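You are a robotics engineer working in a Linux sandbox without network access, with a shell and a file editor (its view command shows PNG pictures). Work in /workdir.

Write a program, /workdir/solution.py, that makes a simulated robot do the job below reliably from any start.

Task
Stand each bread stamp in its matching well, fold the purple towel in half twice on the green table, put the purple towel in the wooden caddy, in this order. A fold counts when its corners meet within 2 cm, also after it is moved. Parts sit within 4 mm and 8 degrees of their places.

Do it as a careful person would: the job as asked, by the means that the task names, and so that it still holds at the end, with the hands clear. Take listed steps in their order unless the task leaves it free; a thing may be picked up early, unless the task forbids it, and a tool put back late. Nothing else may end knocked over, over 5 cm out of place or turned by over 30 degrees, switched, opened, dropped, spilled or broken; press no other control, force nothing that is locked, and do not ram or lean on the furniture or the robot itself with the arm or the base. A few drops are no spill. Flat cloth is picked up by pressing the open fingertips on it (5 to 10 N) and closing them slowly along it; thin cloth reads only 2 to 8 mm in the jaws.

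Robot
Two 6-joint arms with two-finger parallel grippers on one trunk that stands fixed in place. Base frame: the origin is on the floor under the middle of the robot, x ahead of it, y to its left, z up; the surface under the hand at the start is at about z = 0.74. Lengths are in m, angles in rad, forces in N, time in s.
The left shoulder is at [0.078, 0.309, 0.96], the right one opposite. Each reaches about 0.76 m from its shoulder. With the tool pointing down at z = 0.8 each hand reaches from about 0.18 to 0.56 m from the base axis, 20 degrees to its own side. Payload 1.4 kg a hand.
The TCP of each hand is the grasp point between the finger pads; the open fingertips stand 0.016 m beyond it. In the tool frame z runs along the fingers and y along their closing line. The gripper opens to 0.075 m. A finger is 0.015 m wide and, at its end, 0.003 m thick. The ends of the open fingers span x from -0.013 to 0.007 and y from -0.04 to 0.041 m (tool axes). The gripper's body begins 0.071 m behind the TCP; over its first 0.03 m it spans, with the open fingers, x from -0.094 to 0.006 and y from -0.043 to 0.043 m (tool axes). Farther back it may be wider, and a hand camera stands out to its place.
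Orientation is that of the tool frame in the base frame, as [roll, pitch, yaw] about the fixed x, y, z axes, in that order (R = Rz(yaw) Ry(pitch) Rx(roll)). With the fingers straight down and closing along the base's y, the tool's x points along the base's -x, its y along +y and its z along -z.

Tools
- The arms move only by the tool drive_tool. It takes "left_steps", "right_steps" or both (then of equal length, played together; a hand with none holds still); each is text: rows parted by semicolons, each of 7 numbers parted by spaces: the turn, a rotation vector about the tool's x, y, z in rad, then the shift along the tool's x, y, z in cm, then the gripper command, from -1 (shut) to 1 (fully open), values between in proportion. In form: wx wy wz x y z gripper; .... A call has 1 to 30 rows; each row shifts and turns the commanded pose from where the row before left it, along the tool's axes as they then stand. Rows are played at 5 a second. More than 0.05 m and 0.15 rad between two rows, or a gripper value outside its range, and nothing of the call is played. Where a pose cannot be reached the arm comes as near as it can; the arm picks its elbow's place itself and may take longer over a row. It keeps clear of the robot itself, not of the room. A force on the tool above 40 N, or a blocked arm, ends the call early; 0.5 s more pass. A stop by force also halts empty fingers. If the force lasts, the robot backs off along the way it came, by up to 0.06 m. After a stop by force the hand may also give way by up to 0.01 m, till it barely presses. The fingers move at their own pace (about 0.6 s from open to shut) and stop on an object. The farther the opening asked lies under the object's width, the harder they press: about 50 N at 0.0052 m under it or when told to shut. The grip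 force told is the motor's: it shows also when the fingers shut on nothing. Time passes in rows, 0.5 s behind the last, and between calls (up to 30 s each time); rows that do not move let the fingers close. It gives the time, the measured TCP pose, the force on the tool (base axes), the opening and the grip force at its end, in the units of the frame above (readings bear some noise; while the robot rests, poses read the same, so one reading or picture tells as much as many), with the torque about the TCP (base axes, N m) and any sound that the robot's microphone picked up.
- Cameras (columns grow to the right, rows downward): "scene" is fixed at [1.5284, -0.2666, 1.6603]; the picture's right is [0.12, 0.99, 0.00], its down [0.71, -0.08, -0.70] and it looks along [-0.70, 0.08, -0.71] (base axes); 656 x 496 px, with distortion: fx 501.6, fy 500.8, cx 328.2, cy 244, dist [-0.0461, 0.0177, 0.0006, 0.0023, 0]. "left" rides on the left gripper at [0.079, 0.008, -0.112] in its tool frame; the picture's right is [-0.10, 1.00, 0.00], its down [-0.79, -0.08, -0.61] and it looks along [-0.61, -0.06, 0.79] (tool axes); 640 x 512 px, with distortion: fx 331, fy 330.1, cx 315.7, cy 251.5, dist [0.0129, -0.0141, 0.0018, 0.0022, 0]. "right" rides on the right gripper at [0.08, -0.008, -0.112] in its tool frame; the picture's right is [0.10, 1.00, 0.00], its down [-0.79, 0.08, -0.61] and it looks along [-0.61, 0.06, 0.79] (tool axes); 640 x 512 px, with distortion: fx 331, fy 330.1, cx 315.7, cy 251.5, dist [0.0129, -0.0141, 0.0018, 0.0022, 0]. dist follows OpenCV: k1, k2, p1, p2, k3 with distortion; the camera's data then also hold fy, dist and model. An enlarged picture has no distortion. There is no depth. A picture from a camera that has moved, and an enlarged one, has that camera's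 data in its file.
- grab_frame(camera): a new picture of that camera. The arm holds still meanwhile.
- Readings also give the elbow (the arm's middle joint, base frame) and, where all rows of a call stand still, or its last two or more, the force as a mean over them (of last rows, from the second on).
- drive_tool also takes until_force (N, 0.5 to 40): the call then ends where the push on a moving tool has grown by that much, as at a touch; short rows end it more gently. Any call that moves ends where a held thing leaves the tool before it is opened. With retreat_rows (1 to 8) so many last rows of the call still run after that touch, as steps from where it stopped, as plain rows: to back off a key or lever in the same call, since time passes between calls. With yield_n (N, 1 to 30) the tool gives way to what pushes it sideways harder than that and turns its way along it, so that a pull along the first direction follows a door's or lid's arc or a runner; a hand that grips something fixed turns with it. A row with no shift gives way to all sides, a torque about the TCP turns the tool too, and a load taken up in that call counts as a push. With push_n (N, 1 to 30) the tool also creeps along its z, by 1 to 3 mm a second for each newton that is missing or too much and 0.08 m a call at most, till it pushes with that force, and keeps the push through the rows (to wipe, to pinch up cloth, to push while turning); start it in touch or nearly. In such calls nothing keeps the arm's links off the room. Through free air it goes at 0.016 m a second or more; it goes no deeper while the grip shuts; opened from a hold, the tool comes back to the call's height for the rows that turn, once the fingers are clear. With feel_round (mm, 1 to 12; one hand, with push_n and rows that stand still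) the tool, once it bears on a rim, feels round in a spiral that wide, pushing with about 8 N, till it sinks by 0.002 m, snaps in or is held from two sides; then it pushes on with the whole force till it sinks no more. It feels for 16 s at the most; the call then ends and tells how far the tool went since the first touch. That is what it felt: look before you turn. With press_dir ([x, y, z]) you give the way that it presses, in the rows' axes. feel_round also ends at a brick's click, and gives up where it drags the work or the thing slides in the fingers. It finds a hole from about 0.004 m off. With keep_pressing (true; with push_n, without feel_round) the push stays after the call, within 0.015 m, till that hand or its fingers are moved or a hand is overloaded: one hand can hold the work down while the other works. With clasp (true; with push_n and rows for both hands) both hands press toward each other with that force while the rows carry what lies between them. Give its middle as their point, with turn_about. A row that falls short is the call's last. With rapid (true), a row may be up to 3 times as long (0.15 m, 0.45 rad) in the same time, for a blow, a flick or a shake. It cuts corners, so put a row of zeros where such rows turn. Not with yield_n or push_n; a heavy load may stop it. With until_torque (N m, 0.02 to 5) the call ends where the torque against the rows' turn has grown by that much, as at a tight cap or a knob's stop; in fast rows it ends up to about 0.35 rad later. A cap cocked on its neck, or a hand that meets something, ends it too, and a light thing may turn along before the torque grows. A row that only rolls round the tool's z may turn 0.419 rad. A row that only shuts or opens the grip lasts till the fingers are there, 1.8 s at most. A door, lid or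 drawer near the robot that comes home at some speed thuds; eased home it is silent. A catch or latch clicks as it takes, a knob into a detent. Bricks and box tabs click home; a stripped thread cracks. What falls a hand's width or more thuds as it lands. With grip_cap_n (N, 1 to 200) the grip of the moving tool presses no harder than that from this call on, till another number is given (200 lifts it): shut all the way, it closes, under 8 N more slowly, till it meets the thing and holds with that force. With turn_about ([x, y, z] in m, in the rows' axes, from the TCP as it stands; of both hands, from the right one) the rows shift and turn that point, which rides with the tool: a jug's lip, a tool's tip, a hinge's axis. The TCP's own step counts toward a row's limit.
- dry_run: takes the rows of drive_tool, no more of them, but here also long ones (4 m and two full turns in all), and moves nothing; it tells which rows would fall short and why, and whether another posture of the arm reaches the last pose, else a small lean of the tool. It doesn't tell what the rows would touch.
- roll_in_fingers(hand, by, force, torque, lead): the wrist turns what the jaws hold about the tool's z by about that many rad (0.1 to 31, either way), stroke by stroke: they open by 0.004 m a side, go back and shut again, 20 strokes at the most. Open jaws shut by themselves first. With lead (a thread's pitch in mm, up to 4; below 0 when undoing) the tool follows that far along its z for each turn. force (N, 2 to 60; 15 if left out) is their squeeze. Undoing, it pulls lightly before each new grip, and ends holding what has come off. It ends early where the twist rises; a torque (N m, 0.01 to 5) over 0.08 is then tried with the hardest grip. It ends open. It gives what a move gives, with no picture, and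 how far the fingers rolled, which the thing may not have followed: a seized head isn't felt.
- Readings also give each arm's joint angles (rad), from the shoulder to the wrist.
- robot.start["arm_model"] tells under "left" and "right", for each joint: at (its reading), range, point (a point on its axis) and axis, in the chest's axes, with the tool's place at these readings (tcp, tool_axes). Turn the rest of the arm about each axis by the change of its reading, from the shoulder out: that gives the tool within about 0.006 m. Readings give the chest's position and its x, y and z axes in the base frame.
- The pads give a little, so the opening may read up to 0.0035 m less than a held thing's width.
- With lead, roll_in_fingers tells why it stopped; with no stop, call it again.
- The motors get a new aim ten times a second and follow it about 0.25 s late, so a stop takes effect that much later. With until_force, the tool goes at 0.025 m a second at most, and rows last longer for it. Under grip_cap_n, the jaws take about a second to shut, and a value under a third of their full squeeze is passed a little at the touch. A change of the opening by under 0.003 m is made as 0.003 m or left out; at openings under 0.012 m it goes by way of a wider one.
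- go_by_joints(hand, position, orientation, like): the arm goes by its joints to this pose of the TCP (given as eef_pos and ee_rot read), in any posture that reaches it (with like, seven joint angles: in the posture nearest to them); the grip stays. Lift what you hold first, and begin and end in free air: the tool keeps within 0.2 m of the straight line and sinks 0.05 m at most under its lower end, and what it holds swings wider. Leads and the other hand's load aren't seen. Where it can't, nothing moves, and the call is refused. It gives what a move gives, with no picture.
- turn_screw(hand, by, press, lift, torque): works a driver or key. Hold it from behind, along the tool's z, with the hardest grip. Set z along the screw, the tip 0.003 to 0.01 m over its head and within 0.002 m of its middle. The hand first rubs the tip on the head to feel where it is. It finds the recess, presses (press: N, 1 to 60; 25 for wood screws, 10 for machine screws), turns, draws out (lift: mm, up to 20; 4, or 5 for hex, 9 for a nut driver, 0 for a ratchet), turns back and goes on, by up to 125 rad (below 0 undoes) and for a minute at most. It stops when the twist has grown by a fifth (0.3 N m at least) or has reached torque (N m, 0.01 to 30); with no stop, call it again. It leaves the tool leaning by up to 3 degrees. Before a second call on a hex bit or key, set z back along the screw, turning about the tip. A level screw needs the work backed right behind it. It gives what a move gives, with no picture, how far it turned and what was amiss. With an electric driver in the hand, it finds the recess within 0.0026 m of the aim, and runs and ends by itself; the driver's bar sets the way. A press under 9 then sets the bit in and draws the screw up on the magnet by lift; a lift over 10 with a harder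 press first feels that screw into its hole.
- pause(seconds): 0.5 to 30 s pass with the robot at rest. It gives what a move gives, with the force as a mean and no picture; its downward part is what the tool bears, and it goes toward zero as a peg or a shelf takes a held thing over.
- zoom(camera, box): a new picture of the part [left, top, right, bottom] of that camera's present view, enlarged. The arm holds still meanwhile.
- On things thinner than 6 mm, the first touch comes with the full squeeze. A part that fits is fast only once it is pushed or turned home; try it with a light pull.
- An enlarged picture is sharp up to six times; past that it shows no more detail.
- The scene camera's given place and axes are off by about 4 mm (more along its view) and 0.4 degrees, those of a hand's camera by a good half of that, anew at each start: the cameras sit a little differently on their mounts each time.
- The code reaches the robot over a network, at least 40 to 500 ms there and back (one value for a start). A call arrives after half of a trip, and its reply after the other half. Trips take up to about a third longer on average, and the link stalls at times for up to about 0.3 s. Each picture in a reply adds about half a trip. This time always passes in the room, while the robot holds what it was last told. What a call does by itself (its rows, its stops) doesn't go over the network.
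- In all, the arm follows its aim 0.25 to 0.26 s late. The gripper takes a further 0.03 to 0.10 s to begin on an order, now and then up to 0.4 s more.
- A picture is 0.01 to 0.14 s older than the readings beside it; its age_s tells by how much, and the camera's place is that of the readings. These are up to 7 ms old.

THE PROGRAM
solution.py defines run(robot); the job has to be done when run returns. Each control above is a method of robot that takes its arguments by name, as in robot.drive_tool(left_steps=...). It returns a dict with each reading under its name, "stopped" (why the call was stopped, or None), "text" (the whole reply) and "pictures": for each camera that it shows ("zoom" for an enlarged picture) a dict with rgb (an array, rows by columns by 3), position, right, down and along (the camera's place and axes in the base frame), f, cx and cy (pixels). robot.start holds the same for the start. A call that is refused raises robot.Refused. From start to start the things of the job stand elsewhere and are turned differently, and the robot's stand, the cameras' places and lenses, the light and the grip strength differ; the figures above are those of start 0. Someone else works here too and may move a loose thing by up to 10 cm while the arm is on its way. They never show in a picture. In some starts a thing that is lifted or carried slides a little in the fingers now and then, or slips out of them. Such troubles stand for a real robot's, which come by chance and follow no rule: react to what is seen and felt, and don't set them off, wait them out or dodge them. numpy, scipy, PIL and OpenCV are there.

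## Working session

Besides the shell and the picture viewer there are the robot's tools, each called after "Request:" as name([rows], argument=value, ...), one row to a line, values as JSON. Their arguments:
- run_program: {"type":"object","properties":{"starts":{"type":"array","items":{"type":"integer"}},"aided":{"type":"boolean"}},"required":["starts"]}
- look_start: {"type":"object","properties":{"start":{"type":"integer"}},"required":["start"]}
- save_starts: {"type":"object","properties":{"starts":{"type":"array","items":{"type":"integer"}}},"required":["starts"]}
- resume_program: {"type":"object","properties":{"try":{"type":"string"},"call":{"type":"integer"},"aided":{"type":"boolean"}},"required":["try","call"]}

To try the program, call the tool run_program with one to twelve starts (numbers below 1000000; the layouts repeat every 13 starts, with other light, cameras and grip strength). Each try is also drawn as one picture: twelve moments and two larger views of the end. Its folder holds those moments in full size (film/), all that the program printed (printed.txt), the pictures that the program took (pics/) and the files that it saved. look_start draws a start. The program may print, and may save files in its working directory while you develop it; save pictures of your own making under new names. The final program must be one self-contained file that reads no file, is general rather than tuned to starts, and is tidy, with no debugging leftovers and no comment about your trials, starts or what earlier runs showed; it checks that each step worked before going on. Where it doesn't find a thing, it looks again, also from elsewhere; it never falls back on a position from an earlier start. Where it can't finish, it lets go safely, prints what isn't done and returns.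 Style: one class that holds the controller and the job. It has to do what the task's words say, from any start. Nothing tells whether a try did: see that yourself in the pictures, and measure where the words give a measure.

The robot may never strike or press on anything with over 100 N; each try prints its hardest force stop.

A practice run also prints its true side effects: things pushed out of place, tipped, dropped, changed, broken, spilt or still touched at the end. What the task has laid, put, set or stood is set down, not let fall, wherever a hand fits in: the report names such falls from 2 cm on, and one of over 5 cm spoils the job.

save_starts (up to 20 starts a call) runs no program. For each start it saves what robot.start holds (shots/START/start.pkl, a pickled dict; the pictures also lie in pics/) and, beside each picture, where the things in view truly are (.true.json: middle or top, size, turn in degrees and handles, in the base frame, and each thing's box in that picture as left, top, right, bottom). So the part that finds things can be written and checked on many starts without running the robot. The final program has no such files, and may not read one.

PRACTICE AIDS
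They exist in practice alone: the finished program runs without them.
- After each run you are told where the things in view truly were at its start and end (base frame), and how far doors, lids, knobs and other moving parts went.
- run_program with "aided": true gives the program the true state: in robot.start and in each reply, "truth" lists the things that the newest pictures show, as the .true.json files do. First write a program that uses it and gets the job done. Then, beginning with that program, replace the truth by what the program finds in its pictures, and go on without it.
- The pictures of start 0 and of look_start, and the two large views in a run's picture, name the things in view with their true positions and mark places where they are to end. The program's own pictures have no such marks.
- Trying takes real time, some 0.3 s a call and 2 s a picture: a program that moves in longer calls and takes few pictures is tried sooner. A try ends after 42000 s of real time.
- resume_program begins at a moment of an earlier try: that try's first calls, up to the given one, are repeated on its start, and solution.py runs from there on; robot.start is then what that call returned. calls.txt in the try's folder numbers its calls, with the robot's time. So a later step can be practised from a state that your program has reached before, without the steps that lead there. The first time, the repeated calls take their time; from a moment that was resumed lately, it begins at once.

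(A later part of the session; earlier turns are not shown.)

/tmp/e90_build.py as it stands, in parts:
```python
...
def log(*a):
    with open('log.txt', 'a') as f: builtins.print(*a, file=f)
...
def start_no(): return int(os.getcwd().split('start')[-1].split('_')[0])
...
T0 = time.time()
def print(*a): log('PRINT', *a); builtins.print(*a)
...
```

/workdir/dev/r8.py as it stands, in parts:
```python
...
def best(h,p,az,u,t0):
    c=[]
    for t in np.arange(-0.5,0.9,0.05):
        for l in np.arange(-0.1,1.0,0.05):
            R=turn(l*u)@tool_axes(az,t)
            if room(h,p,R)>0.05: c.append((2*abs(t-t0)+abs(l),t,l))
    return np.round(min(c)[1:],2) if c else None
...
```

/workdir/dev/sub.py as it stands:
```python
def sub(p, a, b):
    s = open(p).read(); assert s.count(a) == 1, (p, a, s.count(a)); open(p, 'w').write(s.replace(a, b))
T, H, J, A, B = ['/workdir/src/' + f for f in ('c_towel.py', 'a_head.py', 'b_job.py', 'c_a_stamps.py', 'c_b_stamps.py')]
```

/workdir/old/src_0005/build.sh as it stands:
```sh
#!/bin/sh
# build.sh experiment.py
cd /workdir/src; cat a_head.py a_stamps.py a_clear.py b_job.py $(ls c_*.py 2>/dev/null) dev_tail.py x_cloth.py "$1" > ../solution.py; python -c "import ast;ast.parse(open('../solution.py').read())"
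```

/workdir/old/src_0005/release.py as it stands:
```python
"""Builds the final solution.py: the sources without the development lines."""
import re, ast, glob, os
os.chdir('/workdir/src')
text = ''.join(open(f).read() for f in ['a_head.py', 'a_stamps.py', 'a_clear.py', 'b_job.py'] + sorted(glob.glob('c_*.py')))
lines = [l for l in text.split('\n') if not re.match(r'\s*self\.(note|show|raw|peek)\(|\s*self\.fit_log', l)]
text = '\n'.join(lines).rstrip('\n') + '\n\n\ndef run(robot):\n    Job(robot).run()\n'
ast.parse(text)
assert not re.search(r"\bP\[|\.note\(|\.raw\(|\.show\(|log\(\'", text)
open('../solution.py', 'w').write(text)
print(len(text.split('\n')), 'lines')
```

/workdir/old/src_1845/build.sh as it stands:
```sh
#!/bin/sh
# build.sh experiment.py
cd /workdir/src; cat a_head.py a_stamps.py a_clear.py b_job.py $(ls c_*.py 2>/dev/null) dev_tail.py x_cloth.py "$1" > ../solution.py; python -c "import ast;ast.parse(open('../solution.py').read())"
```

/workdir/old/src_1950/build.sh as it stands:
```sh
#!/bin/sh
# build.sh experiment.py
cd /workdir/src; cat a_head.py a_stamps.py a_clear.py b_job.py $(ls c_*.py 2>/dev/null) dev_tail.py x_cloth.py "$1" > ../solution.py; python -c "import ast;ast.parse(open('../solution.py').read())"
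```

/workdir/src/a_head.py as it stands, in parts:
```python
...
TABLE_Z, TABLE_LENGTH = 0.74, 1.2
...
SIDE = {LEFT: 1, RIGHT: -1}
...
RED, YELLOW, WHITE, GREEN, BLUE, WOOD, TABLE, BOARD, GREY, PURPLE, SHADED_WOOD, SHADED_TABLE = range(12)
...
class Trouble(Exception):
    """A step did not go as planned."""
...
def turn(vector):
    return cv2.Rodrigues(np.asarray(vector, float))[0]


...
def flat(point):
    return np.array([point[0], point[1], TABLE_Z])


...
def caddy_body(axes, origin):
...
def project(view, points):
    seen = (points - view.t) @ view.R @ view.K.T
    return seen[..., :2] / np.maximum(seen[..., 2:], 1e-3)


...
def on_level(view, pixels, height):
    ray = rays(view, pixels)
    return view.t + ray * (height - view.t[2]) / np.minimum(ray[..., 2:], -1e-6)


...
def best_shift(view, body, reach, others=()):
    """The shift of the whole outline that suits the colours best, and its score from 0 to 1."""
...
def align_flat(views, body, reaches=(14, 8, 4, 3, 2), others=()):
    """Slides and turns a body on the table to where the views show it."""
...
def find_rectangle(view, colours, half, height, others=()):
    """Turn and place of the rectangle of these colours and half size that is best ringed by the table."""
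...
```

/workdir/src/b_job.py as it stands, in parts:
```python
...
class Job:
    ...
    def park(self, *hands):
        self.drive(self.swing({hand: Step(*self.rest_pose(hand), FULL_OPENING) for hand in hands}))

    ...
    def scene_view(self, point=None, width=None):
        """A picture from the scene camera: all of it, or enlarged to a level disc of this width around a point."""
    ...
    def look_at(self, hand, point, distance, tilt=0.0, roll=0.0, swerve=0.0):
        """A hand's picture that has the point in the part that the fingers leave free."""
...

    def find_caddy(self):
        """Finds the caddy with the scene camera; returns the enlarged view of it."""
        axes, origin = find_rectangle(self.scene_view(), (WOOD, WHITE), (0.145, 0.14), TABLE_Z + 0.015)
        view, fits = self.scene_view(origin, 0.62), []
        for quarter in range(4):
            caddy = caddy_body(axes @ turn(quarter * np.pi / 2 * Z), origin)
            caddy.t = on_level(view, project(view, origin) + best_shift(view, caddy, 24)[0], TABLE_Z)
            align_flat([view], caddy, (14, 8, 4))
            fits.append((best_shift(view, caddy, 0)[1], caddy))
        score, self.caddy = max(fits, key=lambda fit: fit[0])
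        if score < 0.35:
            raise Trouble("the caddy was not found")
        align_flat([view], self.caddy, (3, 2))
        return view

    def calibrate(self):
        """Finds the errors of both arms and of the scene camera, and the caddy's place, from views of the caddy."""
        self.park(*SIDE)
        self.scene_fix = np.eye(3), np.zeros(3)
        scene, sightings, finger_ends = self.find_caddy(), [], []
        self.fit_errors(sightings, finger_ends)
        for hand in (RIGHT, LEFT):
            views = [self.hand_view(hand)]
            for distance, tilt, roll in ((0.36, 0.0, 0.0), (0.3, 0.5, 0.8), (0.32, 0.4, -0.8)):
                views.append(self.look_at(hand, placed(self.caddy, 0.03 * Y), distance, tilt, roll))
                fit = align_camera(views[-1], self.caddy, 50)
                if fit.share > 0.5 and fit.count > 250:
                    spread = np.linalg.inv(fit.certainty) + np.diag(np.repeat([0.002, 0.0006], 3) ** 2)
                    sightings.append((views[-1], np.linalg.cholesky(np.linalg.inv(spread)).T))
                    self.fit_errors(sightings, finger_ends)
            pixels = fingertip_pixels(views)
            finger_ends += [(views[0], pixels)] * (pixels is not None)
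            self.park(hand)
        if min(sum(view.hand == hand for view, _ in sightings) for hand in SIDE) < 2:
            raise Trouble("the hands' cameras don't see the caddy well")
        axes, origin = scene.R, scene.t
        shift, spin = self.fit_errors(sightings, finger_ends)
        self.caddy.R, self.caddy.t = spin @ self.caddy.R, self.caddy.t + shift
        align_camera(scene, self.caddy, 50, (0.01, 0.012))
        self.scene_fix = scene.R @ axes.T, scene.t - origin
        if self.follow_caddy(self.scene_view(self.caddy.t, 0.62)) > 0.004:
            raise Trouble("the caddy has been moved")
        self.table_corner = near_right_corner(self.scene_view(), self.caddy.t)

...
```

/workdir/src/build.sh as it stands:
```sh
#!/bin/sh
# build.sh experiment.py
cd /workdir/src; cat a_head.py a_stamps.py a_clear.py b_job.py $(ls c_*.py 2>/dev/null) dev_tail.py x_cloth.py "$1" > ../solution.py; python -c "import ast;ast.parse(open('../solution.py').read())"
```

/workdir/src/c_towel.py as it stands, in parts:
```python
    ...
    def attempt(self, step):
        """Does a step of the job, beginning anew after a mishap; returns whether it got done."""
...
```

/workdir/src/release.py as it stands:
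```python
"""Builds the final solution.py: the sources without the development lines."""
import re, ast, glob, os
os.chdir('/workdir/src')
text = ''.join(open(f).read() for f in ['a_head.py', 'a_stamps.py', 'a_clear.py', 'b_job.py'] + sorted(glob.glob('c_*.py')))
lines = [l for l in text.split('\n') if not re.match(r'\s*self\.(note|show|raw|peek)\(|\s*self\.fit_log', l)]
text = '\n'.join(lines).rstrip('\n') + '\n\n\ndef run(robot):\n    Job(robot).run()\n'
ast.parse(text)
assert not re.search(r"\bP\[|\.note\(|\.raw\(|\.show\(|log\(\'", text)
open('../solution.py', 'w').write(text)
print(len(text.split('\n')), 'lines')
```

Request:
run_program(starts=[211,218,219,210,217,207], aided=true)

```text
start 211: the program ran to its end; ended at 63 s after 27 calls; force stops 0; side effects: none; picture: runs/211_start211/film.png
truly, at the start (base frame, m): wooden caddy middle [0.52, 0.24, 0.755], turned 90.0 degrees; smallest bread stamp middle [0.529, 0.481, 0.796], turned -83.0 degrees; small bread stamp middle [0.684, 0.419, 0.796], turned -176.0 degrees; medium bread stamp middle [0.406, 0.456, 0.796], turned 90.0 degrees; large bread stamp middle [0.476, 0.455, 0.796], turned 90.0 degrees; largest bread stamp middle [0.604, 0.455, 0.796], turned 90.0 degrees; purple towel middle [0.464, -0.297, 0.737], its own corners [[0.656, -0.088, 0.741], [0.342, -0.045, 0.742], [0.288, -0.501, 0.713], [0.589, -0.495, 0.679]], 95% lying open; green table top [0.72, 0.12, 0.74], turned 90.0 degrees; wooden caddy top [0.52, 0.204, 0.748], turned 90.0 degrees; stamp board middle [0.54, 0.455, 0.745], turned 90.0 degrees
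truly, at the end (base frame, m): wooden caddy middle [0.52, 0.24, 0.755], turned 90.0 degrees; smallest bread stamp middle [0.529, 0.481, 0.796], turned -83.0 degrees; small bread stamp middle [0.684, 0.419, 0.796], turned -176.0 degrees; medium bread stamp middle [0.406, 0.456, 0.796], turned 90.0 degrees; large bread stamp middle [0.476, 0.455, 0.796], turned 90.0 degrees; largest bread stamp middle [0.604, 0.455, 0.796], turned 90.0 degrees; purple towel middle [0.464, -0.297, 0.737], its own corners [[0.656, -0.088, 0.741], [0.342, -0.045, 0.742], [0.288, -0.501, 0.713], [0.589, -0.495, 0.679]], 95% lying open; green table top [0.72, 0.12, 0.74], turned 90.0 degrees; wooden caddy top [0.52, 0.204, 0.748], turned 90.0 degrees; stamp board middle [0.54, 0.455, 0.745], turned 90.0 degrees

start 218: the program ran to its end; ended at 62 s after 27 calls; force stops 0; side effects: none; picture: runs/211_start218/film.png
truly, at the start (base frame, m): wooden caddy middle [0.52, 0.19, 0.755], turned 90.0 degrees; smallest bread stamp middle [0.747, 0.448, 0.754], turned -86.0 degrees; small bread stamp middle [0.683, 0.369, 0.796], turned -169.0 degrees; medium bread stamp middle [0.367, 0.536, 0.757], turned -117.0 degrees; large bread stamp middle [0.476, 0.4, 0.796], turned 90.0 degrees; largest bread stamp middle [0.589, 0.459, 0.792], turned 58.0 degrees; purple towel middle [0.504, -0.321, 0.74], its own corners [[0.63, -0.064, 0.741], [0.316, -0.112, 0.742], [0.384, -0.554, 0.713], [0.697, -0.521, 0.741]], 100% lying open; green table top [0.72, 0.07, 0.74], turned 90.0 degrees; wooden caddy top [0.52, 0.154, 0.748], turned 90.0 degrees; stamp board middle [0.54, 0.4, 0.745], turned 90.0 degrees
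truly, at the end (base frame, m): wooden caddy middle [0.52, 0.19, 0.755], turned 90.0 degrees; smallest bread stamp middle [0.747, 0.448, 0.754], turned -86.0 degrees; small bread stamp middle [0.683, 0.369, 0.796], turned -169.0 degrees; medium bread stamp middle [0.367, 0.536, 0.757], turned -117.0 degrees; large bread stamp middle [0.476, 0.4, 0.796], turned 90.0 degrees; largest bread stamp middle [0.589, 0.459, 0.792], turned 58.0 degrees; purple towel middle [0.504, -0.321, 0.74], its own corners [[0.63, -0.064, 0.741], [0.316, -0.112, 0.742], [0.384, -0.554, 0.713], [0.697, -0.521, 0.741]], 100% lying open; green table top [0.72, 0.07, 0.74], turned 90.0 degrees; wooden caddy top [0.52, 0.154, 0.748], turned 90.0 degrees; stamp board middle [0.54, 0.4, 0.745], turned 90.0 degrees

start 219: the program ran to its end; ended at 63 s after 27 calls; force stops 0; side effects: none; picture: runs/211_start219/film.png
truly, at the start (base frame, m): wooden caddy middle [0.52, 0.19, 0.755], turned 90.0 degrees; smallest bread stamp middle [0.531, 0.396, 0.796], turned 90.0 degrees; small bread stamp middle [0.661, 0.51, 0.756], turned -175.0 degrees; medium bread stamp middle [0.385, 0.414, 0.796], turned -115.0 degrees; large bread stamp middle [0.47, 0.396, 0.796], turned 90.0 degrees; largest bread stamp middle [0.593, 0.374, 0.796], turned -87.0 degrees; purple towel middle [0.479, -0.318, 0.74], its own corners [[0.659, -0.096, 0.741], [0.343, -0.072, 0.742], [0.307, -0.532, 0.741], [0.622, -0.553, 0.73]], 100% lying open; green table top [0.72, 0.07, 0.74], turned 90.0 degrees; wooden caddy top [0.52, 0.154, 0.748], turned 90.0 degrees; stamp board middle [0.534, 0.396, 0.745], turned 90.0 degrees
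truly, at the end (base frame, m): wooden caddy middle [0.52, 0.19, 0.755], turned 90.0 degrees; smallest bread stamp middle [0.531, 0.396, 0.796], turned 90.0 degrees; small bread stamp middle [0.661, 0.51, 0.756], turned -175.0 degrees; medium bread stamp middle [0.385, 0.414, 0.796], turned -115.0 degrees; large bread stamp middle [0.47, 0.396, 0.796], turned 90.0 degrees; largest bread stamp middle [0.593, 0.374, 0.796], turned -87.0 degrees; purple towel middle [0.479, -0.318, 0.74], its own corners [[0.659, -0.096, 0.741], [0.343, -0.072, 0.742], [0.307, -0.532, 0.741], [0.622, -0.553, 0.73]], 100% lying open; green table top [0.72, 0.07, 0.74], turned 90.0 degrees; wooden caddy top [0.52, 0.154, 0.748], turned 90.0 degrees; stamp board middle [0.534, 0.396, 0.745], turned 90.0 degrees

start 210: the program ran to its end; ended at 61 s after 27 calls; force stops 0; side effects: none; picture: runs/211_start210/film.png
truly, at the start (base frame, m): wooden caddy middle [0.47, 0.19, 0.755], turned 90.0 degrees; smallest bread stamp middle [0.493, 0.373, 0.796], turned -91.0 degrees; small bread stamp middle [0.628, 0.4, 0.796], turned 91.0 degrees; medium bread stamp middle [0.335, 0.413, 0.796], turned -56.0 degrees; large bread stamp middle [0.475, 0.545, 0.759], turned 2.0 degrees; largest bread stamp middle [0.557, 0.398, 0.796], turned 91.0 degrees; purple towel middle [0.407, -0.353, 0.736], its own corners [[0.596, -0.142, 0.741], [0.281, -0.104, 0.742], [0.254, -0.528, 0.69], [0.536, -0.535, 0.675]], 93% lying open; green table top [0.67, 0.07, 0.74], turned 90.0 degrees; wooden caddy top [0.47, 0.154, 0.748], turned 90.0 degrees; stamp board middle [0.493, 0.396, 0.745], turned 91.0 degrees
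truly, at the end (base frame, m): wooden caddy middle [0.47, 0.19, 0.755], turned 90.0 degrees; smallest bread stamp middle [0.493, 0.373, 0.796], turned -91.0 degrees; small bread stamp middle [0.628, 0.4, 0.796], turned 91.0 degrees; medium bread stamp middle [0.335, 0.413, 0.796], turned -56.0 degrees; large bread stamp middle [0.475, 0.545, 0.759], turned 2.0 degrees; largest bread stamp middle [0.557, 0.398, 0.796], turned 91.0 degrees; purple towel middle [0.407, -0.353, 0.736], its own corners [[0.596, -0.142, 0.741], [0.281, -0.104, 0.742], [0.254, -0.528, 0.69], [0.536, -0.535, 0.675]], 93% lying open; green table top [0.67, 0.07, 0.74], turned 90.0 degrees; wooden caddy top [0.47, 0.154, 0.748], turned 90.0 degrees; stamp board middle [0.493, 0.396, 0.745], turned 91.0 degrees

start 217: the program ran to its end; ended at 60 s after 27 calls; force stops 0; side effects: none; picture: runs/211_start217/film.png
truly, at the start (base frame, m): wooden caddy middle [0.52, 0.19, 0.755], turned 90.0 degrees; smallest bread stamp middle [0.471, 0.505, 0.754], turned -179.0 degrees; small bread stamp middle [0.665, 0.386, 0.796], turned -93.0 degrees; medium bread stamp middle [0.406, 0.4, 0.796], turned 90.0 degrees; large bread stamp middle [0.482, 0.37, 0.796], turned 176.0 degrees; largest bread stamp middle [0.574, 0.397, 0.796], turned -87.0 degrees; purple towel middle [0.511, -0.349, 0.738], its own corners [[0.709, -0.145, 0.741], [0.396, -0.094, 0.742], [0.321, -0.546, 0.73], [0.633, -0.539, 0.675]], 96% lying open; green table top [0.72, 0.07, 0.74], turned 90.0 degrees; wooden caddy top [0.52, 0.154, 0.748], turned 90.0 degrees; stamp board middle [0.54, 0.4, 0.745], turned 90.0 degrees
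truly, at the end (base frame, m): wooden caddy middle [0.52, 0.19, 0.755], turned 90.0 degrees; smallest bread stamp middle [0.471, 0.505, 0.754], turned -179.0 degrees; small bread stamp middle [0.665, 0.386, 0.796], turned -93.0 degrees; medium bread stamp middle [0.406, 0.4, 0.796], turned 90.0 degrees; large bread stamp middle [0.482, 0.37, 0.796], turned 176.0 degrees; largest bread stamp middle [0.574, 0.397, 0.796], turned -87.0 degrees; purple towel middle [0.511, -0.349, 0.738], its own corners [[0.709, -0.145, 0.741], [0.396, -0.094, 0.742], [0.321, -0.546, 0.73], [0.633, -0.539, 0.675]], 96% lying open; green table top [0.72, 0.07, 0.74], turned 90.0 degrees; wooden caddy top [0.52, 0.154, 0.748], turned 90.0 degrees; stamp board middle [0.54, 0.4, 0.745], turned 90.0 degrees

start 207: the program ran to its end; ended at 58 s after 27 calls; force stops 0; side effects: none; picture: runs/211_start207/film.png
truly, at the start (base frame, m): wooden caddy middle [0.47, 0.14, 0.755], turned 90.0 degrees; smallest bread stamp middle [0.495, 0.346, 0.796], turned 87.0 degrees; small bread stamp middle [0.657, 0.445, 0.755], turned -15.0 degrees; medium bread stamp middle [0.348, 0.49, 0.757], turned 4.0 degrees; large bread stamp middle [0.435, 0.384, 0.796], turned 110.0 degrees; largest bread stamp middle [0.57, 0.37, 0.796], turned 2.0 degrees; purple towel middle [0.466, -0.408, 0.737], its own corners [[0.58, -0.149, 0.741], [0.269, -0.211, 0.742], [0.357, -0.593, 0.663], [0.666, -0.597, 0.728]], 94% lying open; green table top [0.67, 0.02, 0.74], turned 90.0 degrees; wooden caddy top [0.47, 0.104, 0.748], turned 90.0 degrees; stamp board middle [0.498, 0.346, 0.745], turned 87.0 degrees
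truly, at the end (base frame, m): wooden caddy middle [0.47, 0.14, 0.755], turned 90.0 degrees; smallest bread stamp middle [0.495, 0.346, 0.796], turned 87.0 degrees; small bread stamp middle [0.657, 0.445, 0.755], turned -15.0 degrees; medium bread stamp middle [0.348, 0.49, 0.757], turned 4.0 degrees; large bread stamp middle [0.435, 0.384, 0.796], turned 110.0 degrees; largest bread stamp middle [0.57, 0.37, 0.796], turned 2.0 degrees; purple towel middle [0.466, -0.408, 0.737], its own corners [[0.58, -0.149, 0.741], [0.269, -0.211, 0.742], [0.357, -0.593, 0.663], [0.666, -0.597, 0.728]], 94% lying open; green table top [0.67, 0.02, 0.74], turned 90.0 degrees; wooden caddy top [0.47, 0.104, 0.748], turned 90.0 degrees; stamp board middle [0.498, 0.346, 0.745], turned 87.0 degrees
```

```bash
cd /workdir; cat > src/p.sh <<'EOF'
cd /workdir; for d in $(ls -dtr runs/* | tail -6); do echo == $d; grep 'caddy_share\|CAL\|PRINT\|SURVEY\|caddy 0' $d/log.txt | cut -c1-110; grep 'found #' $d/log.txt | sed 's/.*kind/k/; s/tilt.*//' | tr -s ' ' | tr '\n' ' '; grep 'kind . score' $d/log.txt | awk '{printf "%s:%s ", $4, $6}'; echo; done
EOF
sh src/p.sh
```

```text
== runs/211_start207
  note #20 caddy_share 0.9654 moved [-0.  0.  0.] shift [0 0] score 0.9337999820709229
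CAL off [0.0012 0.0007 0.    ] yaw 0.0021529833634654264 corner [ 0.2723 -0.5801  0.74  ] chi 0.53 83 [  0   0
  note #23 caddy_share 0.956 moved [-0.0001 -0.      0.    ] shift [0 0] score 0.9125000238418579
  note #25 caddy 0.8942 count 634 values [ 0.0031 -0.0019 -0.0005 -0.0005  0.0007  0.0005]
SURVEY board [ 1.   2.2 -5. ] -3.6 -3.0
k 0 est-true [ 0.4 0. -0. ]  k 4 est-true [ 0.3 -0.5 -0. ]  k 3 est-true [ 0.7 -0.2 0.5]  k 2 est-true [-0.3 -0.7 0.4]  k 1 est-true [ 0.5 0. -0. ]  0:1.2809 4:0.5867 3:1.797 2:1.386 1:1.7517 
== runs/211_start210
  note #20 caddy_share 0.91 moved [-0.      0.0001  0.    ] shift [0 0] score 0.8361999988555908
CAL off [0.0021 0.0006 0.    ] yaw 0.008089344742596845 corner [ 0.2676 -0.5346  0.74  ] chi 0.46 83 [  2  -3 
  note #23 caddy_share 0.9071 moved [-0. -0.  0.] shift [0 0] score 0.823199987411499
  note #25 caddy 0.8322 count 605 values [ 0.0045 -0.0006  0.0033 -0.0003  0.0016  0.0007]
SURVEY board [-1.   0.3 -5. ] 2.3 1.0
k 0 est-true [-0.7 0.6 -0. ]  k 4 est-true [-0.4 0.7 -0. ]  k 3 est-true [-0.7 1.3 -0. ]  k 2 est-true [-0.6 -3.1 -0. ]  k 1 est-true [-1.9 -0.2 0.5]  0:1.0774 4:1.315 3:0.732 2:1.6828 1:0.9178 
== runs/211_start219
  note #20 caddy_share 0.9636 moved [-0.     -0.0001  0.    ] shift [0 0] score 0.9585000276565552
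CAL off [ 0.0045 -0.0005  0.    ] yaw 0.005183975159454929 corner [ 0.3208 -0.5309  0.74  ] chi 0.28 83 [  2  
  note #23 caddy_share 0.9697 moved [-0.0001 -0.0002  0.    ] shift [0 0] score 0.9563000202178955
  note #25 caddy 0.8385 count 618 values [ 0.0069 -0.0008 -0.001   0.0001  0.0003  0.0002]
SURVEY board [-0.2  0.5 -5. ] 0.1 0.0
k 0 est-true [-0.3 0.6 -0. ]  k 4 est-true [-0.6 0.1 -0. ]  k 3 est-true [ 0. 0.6 -0.5]  k 2 est-true [-0.6 -1.9 -0. ]  k 1 est-true [-0.4 -0.9 -0. ]  0:0.7459 4:0.5153 3:1.7026 2:1.5145 1:1.3036 
== runs/211_start217
  note #20 caddy_share 0.95 moved [ 0.0001 -0.      0.    ] shift [0 0] score 0.9498000144958496
CAL off [ 0.0037 -0.0003  0.    ] yaw 0.004497944414124909 corner [ 0.3248 -0.5307  0.74  ] chi 0.45 83 [  0  
  note #23 caddy_share 0.943 moved [-0.0001 -0.0002  0.    ] shift [0 0] score 0.9254999756813049
  note #25 caddy 0.941 count 686 values [ 0.0056 -0.0002 -0.0034  0.0005  0.0014  0.0007]
SURVEY board [-1.  0. -5.] 0.4 0.0
k 0 est-true [-0.7 -0.2 -0. ]  k 4 est-true [-0.5 -1.2 -0.2]  k 3 est-true [-0.1 0.7 -0. ]  k 2 est-true [-0.4 -1.4 -0. ]  k 1 est-true [-0.8 -1. -0. ]  0:0.8684 4:0.6515 3:0.5061 2:1.3185 1:1.3319 
== runs/211_start218
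  note #20 caddy_share 0.9173 moved [0. 0. 0.] shift [0 0] score 0.800000011920929
CAL off [0.0011 0.0011 0.    ] yaw 0.010892201365634733 corner [ 0.3272 -0.5284  0.74  ] chi 0.51 83 [  1  -2 
  note #23 caddy_share 0.8488 moved [-0.0001 -0.0001  0.    ] shift [0 0] score 0.7935000061988831
  note #25 caddy 0.943 count 645 values [ 0.0078 -0.001   0.0007 -0.0001  0.0012  0.0007]
SURVEY board [-1.6  1.5 -5. ] 0.2 0.0
k 0 est-true [-2.4 0.3 -1.3]  k 4 est-true [-2.3 2.4 -0.2]  k 3 est-true [-0.7 1.6 -0. ]  k 2 est-true [-3. -3.3 0.4]  k 1 est-true [-2.3 -0.9 -0. ]  0:1.5183 4:0.403 3:0.4852 2:0.6345 1:1.5298 
== runs/211_start211
  note #20 caddy_share 0.9653 moved [-0.  0.  0.] shift [0 0] score 0.8917999863624573
CAL off [-0.0005  0.0003  0.    ] yaw -0.00020433935307154335 corner [ 0.3177 -0.4818  0.74  ] chi 0.34 83 [  
  note #23 caddy_share 0.939 moved [ 0.     -0.0001  0.    ] shift [0 0] score 0.8743000030517578
  note #25 caddy 0.9359 count 715 values [ 0.     -0.0017  0.0021  0.0012  0.0004  0.0006]
SURVEY board [ 0.6  0.6 -5. ] -0.6 0.0
k 0 est-true [ 0. -0.6 -0. ]  k 4 est-true [ 0.6 0.5 -0. ]  k 3 est-true [-0.1 -0.9 -0. ]  k 2 est-true [ 0.4 -1.8 -0. ]  k 1 est-true [ 0.4 -0.8 -0. ]  0:0.5794 4:0.6647 3:1.2718 2:1.1839 1:1.2641 
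```

```bash
cd /workdir; cat > dev/margins.py <<'EOF'
import glob, re, numpy as np
for d in sorted(sum([glob.glob('runs/%s_*' % r) for r in (186, 189, 193, 195, 206, 207)], [])):
    t = open(d + '/log.txt').read()
    if 'Done.' not in t: continue
    parts = re.split(r'===== (\w+)', t); sec = list(zip(parts[1::2], parts[2::2]))
    stamps = [s for n, s in sec if n == 'stand_stamps']
    def last_survey(s):
        s = s[s.rindex('caddy_share'):]; best = {}
        for n, k, a, b in re.findall(r'#(\d+) kind (\d) score (\S+) seated (\S+)', s): best[k] = (float(b), float(a), int(n))
        return 'min seated %.2f ratio %.1f looks %d' % (min(v[0] for v in best.values()), min(v[0] / max(v[1], 1e-3) for v in best.values()), len({v[2] for v in best.values()}))
    text = lambda name: ''.join(s for n, s in sec if n == name)
    print(d[5:], '|', last_survey(stamps[0]), '|', last_survey(stamps[-1]), '| surveys', t.count('caddy_share') - 2, 'drags', len(re.findall(r'note #\d+ lean', t)), 'pinch', t.count('touch'), 'hemA', text('fold_across').count(' short '), 'turn', len(re.findall(r'miss.*angle \S+\n', text('stow_towel'))), 'hemB', text('stow_towel').count(' short '), 'jut', t.count(' jut '),
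          'seen %.2f' % min(map(float, re.findall(r' seen (\S+)', t))), 'fix %.2f %d' % (min(map(float, re.findall(r' caddy (\S+) count', t))), min(map(int, re.findall(r' caddy \S+ count (\d+)', t)))))
EOF
python dev/margins.py
```

```text
186_start1036 | min seated 0.68 ratio 0.8 looks 1 | min seated 0.63 ratio 0.8 looks 1 | surveys 4 drags 2 pinch 4 hemA 2 turn 2 hemB 2 jut 1 seen 0.77 fix 0.63 203
186_start1037 | min seated 0.37 ratio 0.9 looks 1 | min seated 0.40 ratio 0.8 looks 1 | surveys 3 drags 2 pinch 1 hemA 2 turn 2 hemB 2 jut 1 seen 0.70 fix 0.70 269
186_start1039 | min seated 0.34 ratio 0.7 looks 1 | min seated 0.31 ratio 0.9 looks 1 | surveys 3 drags 2 pinch 1 hemA 2 turn 2 hemB 2 jut 1 seen 0.77 fix 0.71 170
186_start1040 | min seated 0.21 ratio 0.7 looks 1 | min seated 0.74 ratio 0.8 looks 1 | surveys 3 drags 2 pinch 1 hemA 5 turn 2 hemB 3 jut 1 seen 0.81 fix 0.55 179
186_start1041 | min seated 0.40 ratio 0.8 looks 1 | min seated 0.41 ratio 0.9 looks 1 | surveys 4 drags 2 pinch 1 hemA 2 turn 2 hemB 2 jut 1 seen 0.87 fix 0.74 259
189_start1042 | min seated 0.52 ratio 0.7 looks 1 | min seated 0.51 ratio 0.9 looks 1 | surveys 3 drags 2 pinch 1 hemA 2 turn 2 hemB 2 jut 1 seen 0.74 fix 0.68 134
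189_start1043 | min seated 0.33 ratio 0.9 looks 1 | min seated 0.25 ratio 0.8 looks 1 | surveys 3 drags 2 pinch 1 hemA 2 turn 2 hemB 2 jut 1 seen 0.66 fix 0.79 284
189_start1044 | min seated 0.25 ratio 0.7 looks 1 | min seated 0.23 ratio 0.8 looks 1 | surveys 3 drags 2 pinch 1 hemA 2 turn 2 hemB 2 jut 1 seen 0.49 fix 0.62 311
189_start1045 | min seated 0.51 ratio 0.8 looks 1 | min seated 0.54 ratio 0.8 looks 1 | surveys 4 drags 2 pinch 6 hemA 2 turn 2 hemB 3 jut 2 seen 0.36 fix 0.72 346
189_start1046 | min seated 0.62 ratio 0.8 looks 1 | min seated 0.62 ratio 0.8 looks 1 | surveys 3 drags 2 pinch 1 hemA 2 turn 2 hemB 3 jut 1 seen 0.57 fix 0.65 227
189_start1066 | min seated 0.46 ratio 0.7 looks 1 | min seated 0.45 ratio 0.8 looks 1 | surveys 3 drags 2 pinch 2 hemA 2 turn 2 hemB 3 jut 2 seen 0.84 fix 0.59 190
193_start1047 | min seated 0.27 ratio 0.9 looks 1 | min seated 0.22 ratio 0.8 looks 1 | surveys 5 drags 4 pinch 3 hemA 2 turn 2 hemB 2 jut 1 seen 0.55 fix 0.71 160
193_start1048 | min seated 0.55 ratio 0.9 looks 1 | min seated 0.47 ratio 0.9 looks 1 | surveys 3 drags 2 pinch 1 hemA 2 turn 2 hemB 2 jut 1 seen 0.58 fix 0.69 323
193_start1050 | min seated 0.59 ratio 0.8 looks 1 | min seated 0.54 ratio 0.8 looks 1 | surveys 3 drags 2 pinch 1 hemA 2 turn 2 hemB 2 jut 1 seen 0.67 fix 0.68 258
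193_start1051 | min seated 0.58 ratio 0.8 looks 1 | min seated 0.60 ratio 0.9 looks 1 | surveys 5 drags 2 pinch 1 hemA 2 turn 2 hemB 2 jut 1 seen 0.64 fix 0.76 363
193_start1052 | min seated 0.77 ratio 0.9 looks 1 | min seated 0.63 ratio 0.9 looks 1 | surveys 3 drags 4 pinch 3 hemA 2 turn 2 hemB 2 jut 1 seen 0.77 fix 0.65 261
195_start1054 | min seated 0.40 ratio 0.6 looks 1 | min seated 0.39 ratio 0.8 looks 1 | surveys 4 drags 2 pinch 1 hemA 2 turn 2 hemB 2 jut 1 seen 0.75 fix 0.75 340
195_start1055 | min seated 0.54 ratio 0.8 looks 1 | min seated 0.63 ratio 0.9 looks 1 | surveys 3 drags 2 pinch 1 hemA 2 turn 2 hemB 3 jut 1 seen 0.75 fix 0.63 217
195_start1056 | min seated 0.65 ratio 0.9 looks 1 | min seated 0.71 ratio 0.9 looks 1 | surveys 4 drags 2 pinch 1 hemA 2 turn 2 hemB 2 jut 1 seen 0.71 fix 0.67 296
195_start1058 | min seated 0.86 ratio 0.9 looks 1 | min seated 0.79 ratio 0.9 looks 1 | surveys 4 drags 2 pinch 1 hemA 2 turn 2 hemB 2 jut 1 seen 0.79 fix 0.78 363
195_start1059 | min seated 0.34 ratio 0.7 looks 1 | min seated 0.37 ratio 0.8 looks 1 | surveys 3 drags 2 pinch 1 hemA 2 turn 2 hemB 2 jut 2 seen 0.75 fix 0.63 211
206_start1067 | min seated 0.45 ratio 0.7 looks 1 | min seated 0.57 ratio 0.8 looks 1 | surveys 4 drags 2 pinch 1 hemA 2 turn 2 hemB 3 jut 1 seen 0.75 fix 0.82 366
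206_start1068 | min seated 0.61 ratio 0.9 looks 1 | min seated 0.58 ratio 0.9 looks 1 | surveys 3 drags 2 pinch 1 hemA 2 turn 2 hemB 3 jut 1 seen 0.77 fix 0.66 137
206_start1069 | min seated 0.62 ratio 0.9 looks 1 | min seated 0.61 ratio 0.8 looks 1 | surveys 3 drags 2 pinch 1 hemA 2 turn 2 hemB 2 jut 1 seen 0.76 fix 0.74 321
206_start1070 | min seated 0.51 ratio 0.7 looks 1 | min seated 0.56 ratio 0.9 looks 1 | surveys 3 drags 2 pinch 1 hemA 2 turn 2 hemB 2 jut 1 seen 0.65 fix 0.63 358
206_start1071 | min seated 0.72 ratio 0.8 looks 1 | min seated 0.72 ratio 0.8 looks 1 | surveys 4 drags 2 pinch 1 hemA 2 turn 2 hemB 2 jut 1 seen 0.73 fix 0.76 374
206_start1072 | min seated 0.66 ratio 0.9 looks 1 | min seated 0.66 ratio 0.8 looks 1 | surveys 3 drags 2 pinch 1 hemA 2 turn 2 hemB 2 jut 2 seen 0.66 fix 0.64 169
207_start1073 | min seated 0.61 ratio 0.8 looks 1 | min seated 0.73 ratio 0.9 looks 1 | surveys 4 drags 2 pinch 1 hemA 3 turn 2 hemB 2 jut 1 seen 0.72 fix 0.78 362
207_start1075 | min seated 0.43 ratio 0.8 looks 1 | min seated 0.43 ratio 0.7 looks 1 | surveys 3 drags 2 pinch 1 hemA 2 turn 2 hemB 2 jut 1 seen 0.76 fix 0.68 271
207_start1076 | min seated 0.52 ratio 1.0 looks 1 | min seated 0.47 ratio 0.9 looks 1 | surveys 3 drags 2 pinch 1 hemA 2 turn 2 hemB 2 jut 1 seen 0.84 fix 0.69 275
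207_start1077 | min seated 0.42 ratio 0.8 looks 1 | min seated 0.32 ratio 0.7 looks 1 | surveys 4 drags 2 pinch 1 hemA 2 turn 2 hemB 2 jut 1 seen 0.69 fix 0.70 345
207_start1078 | min seated 0.58 ratio 0.8 looks 1 | min seated 0.58 ratio 0.8 looks 1 | surveys 4 drags 2 pinch 1 hemA 2 turn 2 hemB 2 jut 1 seen 0.84 fix 0.73 254
```

```bash
cd /workdir; python - <<'EOF'
exec(open('/workdir/dev/sub.py').read())
s = open(J).read()
a, b = s.index("    def find_caddy(self):"), s.index("    def calibrate(self):")
s = s[:a] + '''    def table_views(self):
        """Views of the table: from the scene camera, and then from either hand."""
        yield self.scene_view()
        for hand in SIDE:
            view = self.look_at(hand, flat([0.5, 0.15 * SIDE[hand]]), 0.5)
            self.park(hand)
            yield view

    def find_caddy(self):
        """Finds the caddy; returns the scene camera's enlarged view of it."""
        for rough in self.table_views():
            axes, origin = find_rectangle(rough, (WOOD, WHITE), (0.145, 0.14), TABLE_Z + 0.015)
            view, fits = self.scene_view(origin, 0.62), []
            for quarter in range(4):
                caddy = caddy_body(axes @ turn(quarter * np.pi / 2 * Z), origin)
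                caddy.t = on_level(view, project(view, origin) + best_shift(view, caddy, 50)[0], TABLE_Z)
                align_flat([view], caddy, (14, 8, 4))
                fits.append((best_shift(view, caddy, 0)[1], caddy))
            score, caddy = max(fits, key=lambda fit: fit[0])
            self.note(rough=origin, found=caddy.t, scores=[fit[0] for fit in fits])
            if score > 0.35:
                align_flat([view], caddy, (3, 2))
                self.caddy = caddy
                return view
        raise Trouble("the caddy was not found")

''' + s[b:]
open(J, 'w').write(s)
EOF
cat > src/e101.py <<'EOF'
class Blind(Dev):
    def table_views(s):
        views = super().table_views()
        for _ in range(1 + start_no() % 2): next(views)
        yield from views
def run(robot):
    j = Blind(robot)
    j.attempt(j.calibrate)
    log('real', time.time() - T0)
EOF
sh src/build.sh e101.py; cd dev; sed -i "s/^    j, out = Job(Fake(start)), \(.*\)/    j, out = Job(Fake(start)), \1; j.scene_fix = np.eye(3), np.zeros(3); j.note = lambda **k: None; j.look_at = lambda *a, **k: (_ for _ in ()).throw(Trouble('hand look'))/" stress.py; (python stress.py $(seq 200 219) $(seq 0 19) > /tmp/s1.txt 2>&1 & python stress.py $(seq 220 239) $(seq 100 119) > /tmp/s2.txt 2>&1; wait); cat /tmp/s1.txt /tmp/s2.txt | python -c "
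import sys, re
n=0
for l in sys.stdin:
    n+=1
    v=[[abs(float(x)) for x in g.split()] for g in re.findall(r'\[([^\]]*)\]', l)]
    m=re.search(r'\] (0\.\d+) (\S+) corner', l)
    if len(v)!=4 or not m or float(m[1])<0.47 or abs(float(m[2]))>1 or max(v[0])>30 or max(map(max,v[1:]))>14: print(l.strip())
print(n)"
```

```text
204 L09 caddy [ 14. -24.] 0.41 1.0 corner [ -9. -17.] board [0. 4.] -0.8 towel [  3. -10.] whole 0 ang -0.6
211 L03 caddy [ 28. -13.] 0.46 -0.1 corner [-13. -11.] board [0. 5.] -1.4 towel [ 3. -8.] whole 0 ang -0.7
5 L05 caddy [ -8. -15.] 0.40 0.4 corner [6. 8.] board [-11.  -3.] -0.1 towel [ 1. -0.] whole 0 ang -0.2
16 L03 caddy [12. -6.] 0.44 -0.1 corner [-1. -4.] board [1. 2.] -0.5 towel [-3. -5.] whole 0 ang -1.3
239 L05 caddy [-8. -6.] 0.44 -0.2 corner [2. 2.] board [-8. -2.] -0.3 towel [-1.  3.] whole 1 ang 0.7
111 L07 caddy [ 9. -6.] 0.38 0.4 corner [-4.  4.] board [-2.  2.] -0.1 towel [14. -6.] whole 1 ang 0.3
80
```

Request:
run_program(starts=[208,211,204,207], aided=true)

```text
start 208: the program ran to its end; ended at 56 s after 24 calls; force stops 0; side effects: none; picture: runs/212_start208/film.png
truly, at the start (base frame, m): wooden caddy middle [0.476, 0.097, 0.755], turned 89.0 degrees; smallest bread stamp middle [0.487, 0.3, 0.796], turned 90.0 degrees; small bread stamp middle [0.647, 0.314, 0.796], turned 8.0 degrees; medium bread stamp middle [0.314, 0.441, 0.757], turned -160.0 degrees; large bread stamp middle [0.426, 0.3, 0.796], turned 90.0 degrees; largest bread stamp middle [0.559, 0.333, 0.796], turned -11.0 degrees; purple towel middle [0.459, -0.414, 0.74], its own corners [[0.664, -0.215, 0.741], [0.353, -0.155, 0.742], [0.262, -0.606, 0.741], [0.573, -0.655, 0.715]], 100% lying open; green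 table top [0.67, -0.03, 0.74], turned 90.0 degrees; wooden caddy top [0.476, 0.061, 0.748], turned 89.0 degrees; stamp board middle [0.49, 0.3, 0.745], turned 90.0 degrees
truly, at the end (base frame, m): wooden caddy middle [0.476, 0.097, 0.755], turned 89.0 degrees; smallest bread stamp middle [0.487, 0.3, 0.796], turned 90.0 degrees; small bread stamp middle [0.647, 0.314, 0.796], turned 8.0 degrees; medium bread stamp middle [0.314, 0.441, 0.757], turned -160.0 degrees; large bread stamp middle [0.426, 0.3, 0.796], turned 90.0 degrees; largest bread stamp middle [0.559, 0.333, 0.796], turned -11.0 degrees; purple towel middle [0.459, -0.414, 0.74], its own corners [[0.664, -0.215, 0.741], [0.353, -0.155, 0.742], [0.262, -0.606, 0.741], [0.573, -0.655, 0.715]], 100% lying open; green table top [0.67, -0.03, 0.74], turned 90.0 degrees; wooden caddy top [0.476, 0.061, 0.748], turned 89.0 degrees; stamp board middle [0.49, 0.3, 0.745], turned 90.0 degrees

start 211: the program ran to its end; ended at 56 s after 27 calls; force stops 0; side effects: none; picture: runs/212_start211/film.png
truly, at the start (base frame, m): wooden caddy middle [0.52, 0.24, 0.755], turned 90.0 degrees; smallest bread stamp middle [0.529, 0.481, 0.796], turned -83.0 degrees; small bread stamp middle [0.684, 0.419, 0.796], turned -176.0 degrees; medium bread stamp middle [0.406, 0.456, 0.796], turned 90.0 degrees; large bread stamp middle [0.476, 0.455, 0.796], turned 90.0 degrees; largest bread stamp middle [0.604, 0.455, 0.796], turned 90.0 degrees; purple towel middle [0.464, -0.297, 0.737], its own corners [[0.656, -0.088, 0.741], [0.342, -0.045, 0.742], [0.288, -0.501, 0.713], [0.589, -0.495, 0.679]], 95% lying open; green table top [0.72, 0.12, 0.74], turned 90.0 degrees; wooden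 caddy top [0.52, 0.204, 0.748], turned 90.0 degrees; stamp board middle [0.54, 0.455, 0.745], turned 90.0 degrees
truly, at the end (base frame, m): wooden caddy middle [0.52, 0.24, 0.755], turned 90.0 degrees; smallest bread stamp middle [0.529, 0.481, 0.796], turned -83.0 degrees; small bread stamp middle [0.684, 0.419, 0.796], turned -176.0 degrees; medium bread stamp middle [0.406, 0.456, 0.796], turned 90.0 degrees; large bread stamp middle [0.476, 0.455, 0.796], turned 90.0 degrees; largest bread stamp middle [0.604, 0.455, 0.796], turned 90.0 degrees; purple towel middle [0.464, -0.297, 0.737], its own corners [[0.656, -0.088, 0.741], [0.342, -0.045, 0.742], [0.288, -0.501, 0.713], [0.589, -0.495, 0.679]], 95% lying open; green table top [0.72, 0.12, 0.74], turned 90.0 degrees; wooden caddy top [0.52, 0.204, 0.748], turned 90.0 degrees; stamp board middle [0.54, 0.455, 0.745], turned 90.0 degrees

start 204: the program ran to its end; ended at 46 s after 24 calls; force stops 0; side effects: none; picture: runs/212_start204/film.png
truly, at the start (base frame, m): wooden caddy middle [0.52, 0.19, 0.755], turned 90.0 degrees; smallest bread stamp middle [0.471, 0.505, 0.754], turned -179.0 degrees; small bread stamp middle [0.665, 0.386, 0.796], turned -93.0 degrees; medium bread stamp middle [0.406, 0.4, 0.796], turned 90.0 degrees; large bread stamp middle [0.482, 0.37, 0.796], turned 176.0 degrees; largest bread stamp middle [0.574, 0.397, 0.796], turned -87.0 degrees; purple towel middle [0.511, -0.349, 0.738], its own corners [[0.709, -0.145, 0.741], [0.397, -0.094, 0.742], [0.321, -0.546, 0.73], [0.633, -0.539, 0.675]], 96% lying open; green table top [0.72, 0.07, 0.74], turned 90.0 degrees; wooden caddy top [0.52, 0.154, 0.748], turned 90.0 degrees;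 stamp board middle [0.54, 0.4, 0.745], turned 90.0 degrees
truly, at the end (base frame, m): wooden caddy middle [0.52, 0.19, 0.755], turned 90.0 degrees; smallest bread stamp middle [0.471, 0.505, 0.754], turned -179.0 degrees; small bread stamp middle [0.665, 0.386, 0.796], turned -93.0 degrees; medium bread stamp middle [0.406, 0.4, 0.796], turned 90.0 degrees; large bread stamp middle [0.482, 0.37, 0.796], turned 176.0 degrees; largest bread stamp middle [0.574, 0.397, 0.796], turned -87.0 degrees; purple towel middle [0.511, -0.349, 0.738], its own corners [[0.709, -0.145, 0.741], [0.397, -0.094, 0.742], [0.321, -0.546, 0.73], [0.633, -0.539, 0.675]], 96% lying open; green table top [0.72, 0.07, 0.74], turned 90.0 degrees; wooden caddy top [0.52, 0.154, 0.748], turned 90.0 degrees; stamp board middle [0.54, 0.4, 0.745], turned 90.0 degrees

start 207: the program ran to its end; ended at 52 s after 27 calls; force stops 0; side effects: none; picture: runs/212_start207/film.png
truly, at the start (base frame, m): wooden caddy middle [0.47, 0.14, 0.755], turned 90.0 degrees; smallest bread stamp middle [0.495, 0.346, 0.796], turned 87.0 degrees; small bread stamp middle [0.657, 0.445, 0.755], turned -15.0 degrees; medium bread stamp middle [0.348, 0.49, 0.757], turned 4.0 degrees; large bread stamp middle [0.435, 0.384, 0.796], turned 110.0 degrees; largest bread stamp middle [0.57, 0.37, 0.796], turned 2.0 degrees; purple towel middle [0.466, -0.408, 0.737], its own corners [[0.58, -0.149, 0.741], [0.269, -0.211, 0.742], [0.357, -0.593, 0.663], [0.666, -0.597, 0.728]], 94% lying open; green table top [0.67, 0.02, 0.74], turned 90.0 degrees; wooden caddy top [0.47, 0.104, 0.748], turned 90.0 degrees; stamp board middle [0.498, 0.346, 0.745], turned 87.0 degrees
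truly, at the end (base frame, m): wooden caddy middle [0.47, 0.14, 0.755], turned 90.0 degrees; smallest bread stamp middle [0.495, 0.346, 0.796], turned 87.0 degrees; small bread stamp middle [0.657, 0.445, 0.755], turned -15.0 degrees; medium bread stamp middle [0.348, 0.49, 0.757], turned 4.0 degrees; large bread stamp middle [0.435, 0.384, 0.796], turned 110.0 degrees; largest bread stamp middle [0.57, 0.37, 0.796], turned 2.0 degrees; purple towel middle [0.466, -0.408, 0.737], its own corners [[0.58, -0.149, 0.741], [0.269, -0.211, 0.742], [0.357, -0.593, 0.663], [0.666, -0.597, 0.728]], 94% lying open; green table top [0.67, 0.02, 0.74], turned 90.0 degrees; wooden caddy top [0.47, 0.104, 0.748], turned 90.0 degrees; stamp board middle [0.498, 0.346, 0.745], turned 87.0 degrees
```

```bash
cd /workdir; for d in $(ls -dtr runs/* | tail -4); do echo == $d; cut -c1-150 $d/log.txt; done
```

```text
== runs/212_start204
===== _calibrate 0 t 0.0 real 0
  note #6 rough [0.53 0.18 0.74] found [0.5069 0.2131 0.74  ] scores [0.2683 0.5818 0.29   0.2749]
  note #23 caddy_share 0.9228 moved [-0.     -0.0001  0.    ] shift [0 0] score 0.8091999888420105
CAL off [0.0032 0.0015 0.    ] yaw 0.007042349266467428 corner [ 0.3191 -0.5318  0.74  ] chi 0.49 83 [ -1   0   0  33 -13 -28  10   2  -2  -2   1   4 
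real 178.4958622455597
== runs/212_start207
===== _calibrate 0 t 0.0 real 0
  note #9 rough [0.49 0.13 0.74] found [0.4513 0.146  0.74  ] scores [0.9056 0.2529 0.443  0.2523]
  note #26 caddy_share 0.9654 moved [-0.0001 -0.0001  0.    ] shift [0 0] score 0.9320999979972839
CAL off [0.0012 0.0008 0.    ] yaw 0.0024919472008370484 corner [ 0.2729 -0.5801  0.74  ] chi 0.56 83 [  0   0   2  -6 -15  36  -1   5   0  -1   1   2
real 200.36142110824585
== runs/212_start211
===== _calibrate 0 t 0.0 real 0
  note #9 rough [0.51 0.2  0.74] found [0.4887 0.2552 0.74  ] scores [0.2916 0.3098 0.2737 0.6545]
  note #26 caddy_share 0.9634 moved [-0.0001  0.      0.    ] shift [0 0] score 0.8931999802589417
CAL off [-0.0004  0.0004  0.    ] yaw -0.0006403367919376526 corner [ 0.3169 -0.4817  0.74  ] chi 0.24 83 [  0   0   1  19 -25  16   3   5  -1  -1   0
real 207.93672919273376
== runs/212_start208
===== _calibrate 0 t 0.0 real 0
  note #6 rough [0.5  0.07 0.74] found [0.4592 0.1122 0.74  ] scores [0.2591 0.7943 0.2671 0.3025]
  note #23 caddy_share 0.9692 moved [-0.0001 -0.      0.    ] shift [0 0] score 0.9470000267028809
CAL off [ 0.0023 -0.0003  0.    ] yaw -0.012935988128096869 corner [ 0.27   -0.6313  0.74  ] chi 1.26 83 [  0  -3   0  88 -19 -11  21   5  -6  -2  -1 
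real 209.5896294116974
```

```bash
cd /workdir; python src/release.py; cp solution.py /tmp/before.py; awk 'length > 140 {print FILENAME ":" FNR ": " $0}' src/a_*.py src/b_job.py src/c_*.py | grep -v 'self\.note'
```

```text
1751 lines
src/a_head.py:445:         score = sum(cv2.filter2D(seen, -1, mask / mask.sum(), borderType=cv2.BORDER_CONSTANT) for seen, mask in zip((inside, outside), masks))
src/a_head.py:495:     top = largest_patch(cv2.morphologyEx(top, cv2.MORPH_OPEN, np.ones((1, 41)), borderValue=0))  # the legs of other furniture may be green too
src/a_stamps.py:58:     ways = np.array(ways + [turn(tilt * level(angle)) @ Z for tilt in (0.35, 1.0, 1.3, 1.9) for angle in np.arange(0, 6.2, 0.4 / np.sin(tilt))])
src/a_stamps.py:65:         pixels = pixels[(np.array(colours) != kind).all(0) & ~np.isin(owners[0], [i for i, body in enumerate(others) if not len(body.boxes)])][:300]
src/a_stamps.py:73:     scores = stamp_likeness(views, kind, origins, ways) * allowed(origins + 0.01 * ways) * allowed(origins + 0.07 * ways) * np.where(ways[:, 2] == 1, 1.2, 1)
src/b_job.py:123:             picture = self.robot.zoom(camera="scene", box=[int(value) for value in (*(middle - half), *(middle + half))])["pictures"]["zoom"]
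src/b_job.py:228:                 misses.append(weight @ np.r_[turn_between(spin @ view.R, axes), origin - spin @ (view.t - self.caddy.t) - self.caddy.t - shift])
src/c_a_stamps.py:26:         jut = (wrists[:, 1] - self.table_corner[1] - TABLE_LENGTH) * (wrists[:, 2] < TABLE_Z + 0.185)  # furniture may stand beside the table
src/c_a_stamps.py:72:         return [Record(cost=costs[i], step=Step(positions[i], axes[i], 0.0), goal=goals[i], stamp=stamp_body(stamp.kind, turns[i] @ stamp.R, origins[i]))
src/c_a_stamps.py:78:         rings = spots[:, None] + np.array([reach * level(angle) + height * Z for reach in (0, 0.025, 0.05) for angle in range(6) for height in (0.008, 0.02)])
src/c_a_stamps.py:108:         """The best move among these stamps. What has fallen on the caddy comes first, then the far wells, which nearer stamps would hide."""
src/c_b_stamps.py:91:             self.trim[LEFT] = self.trim[LEFT] + (0.9 - 0.15 * tries) * (self.joints(LEFT, *goal[:2]) - self.joints(LEFT, position, axes)).clip(-0.04, 0.04)
src/c_towel.py:26:         """Presses both hands' open fingertips on the cloth, with the jaws' line sloped by cant more than usual, and closes them along it."""
src/c_towel.py:197:         return len(seen) >= 3 and any((abs(seen[:, None] - nearness * PINCHED_STRIPES) < 0.006).any(1).all() for nearness in (1, 1.06, 1.12))
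src/c_towel.py:240:         self.lead({hand: [held(hand, towel.middle[0] - edge[0] - 0.06, 0.13), held(hand, -0.03, 0.17), held(hand, -0.03, 0.05)] for hand in SIDE}, 0.03)
src/c_towel.py:326:         self.lead({RIGHT: [held(start + 0.005 * along, 0.03, 0.6), held(start + 0.04 * along, 0.08, 0.3), held(start + 0.12 * along, 0.14, 0)]}, 0.03)
src/c_towel.py:329:         self.lead({RIGHT: [held(end - 0.19 * along, 0.145, -0.35), held(end - 0.11 * along, 0.1, -0.55), held(end - 0.04 * along, 0.045, -0.7)]}, 0.025)
src/c_towel.py:339:         self.lead({RIGHT: [Step(opening=0.016, rows=3), held(end + 0.032 * along, 0.022, -0.7), held(end + 0.035 * along, 0.1, -0.3)]}, 0.02)
src/c_towel.py:388:         self.go(over(0.113, -0.02, 0.23), over(0.075, 0, 0.19), over(0.023, 0.035, 0.14), over(-0.027, 0.05, 0.095), Step(rows=1), pace=0.02)
src/c_towel.py:420:                 self.drive({hand: [Step(self.goal[hand].position + (TABLE_Z + 0.04 - self.tip(hand)[2]) * Z)] for hand in holding}, until_force=15)
```

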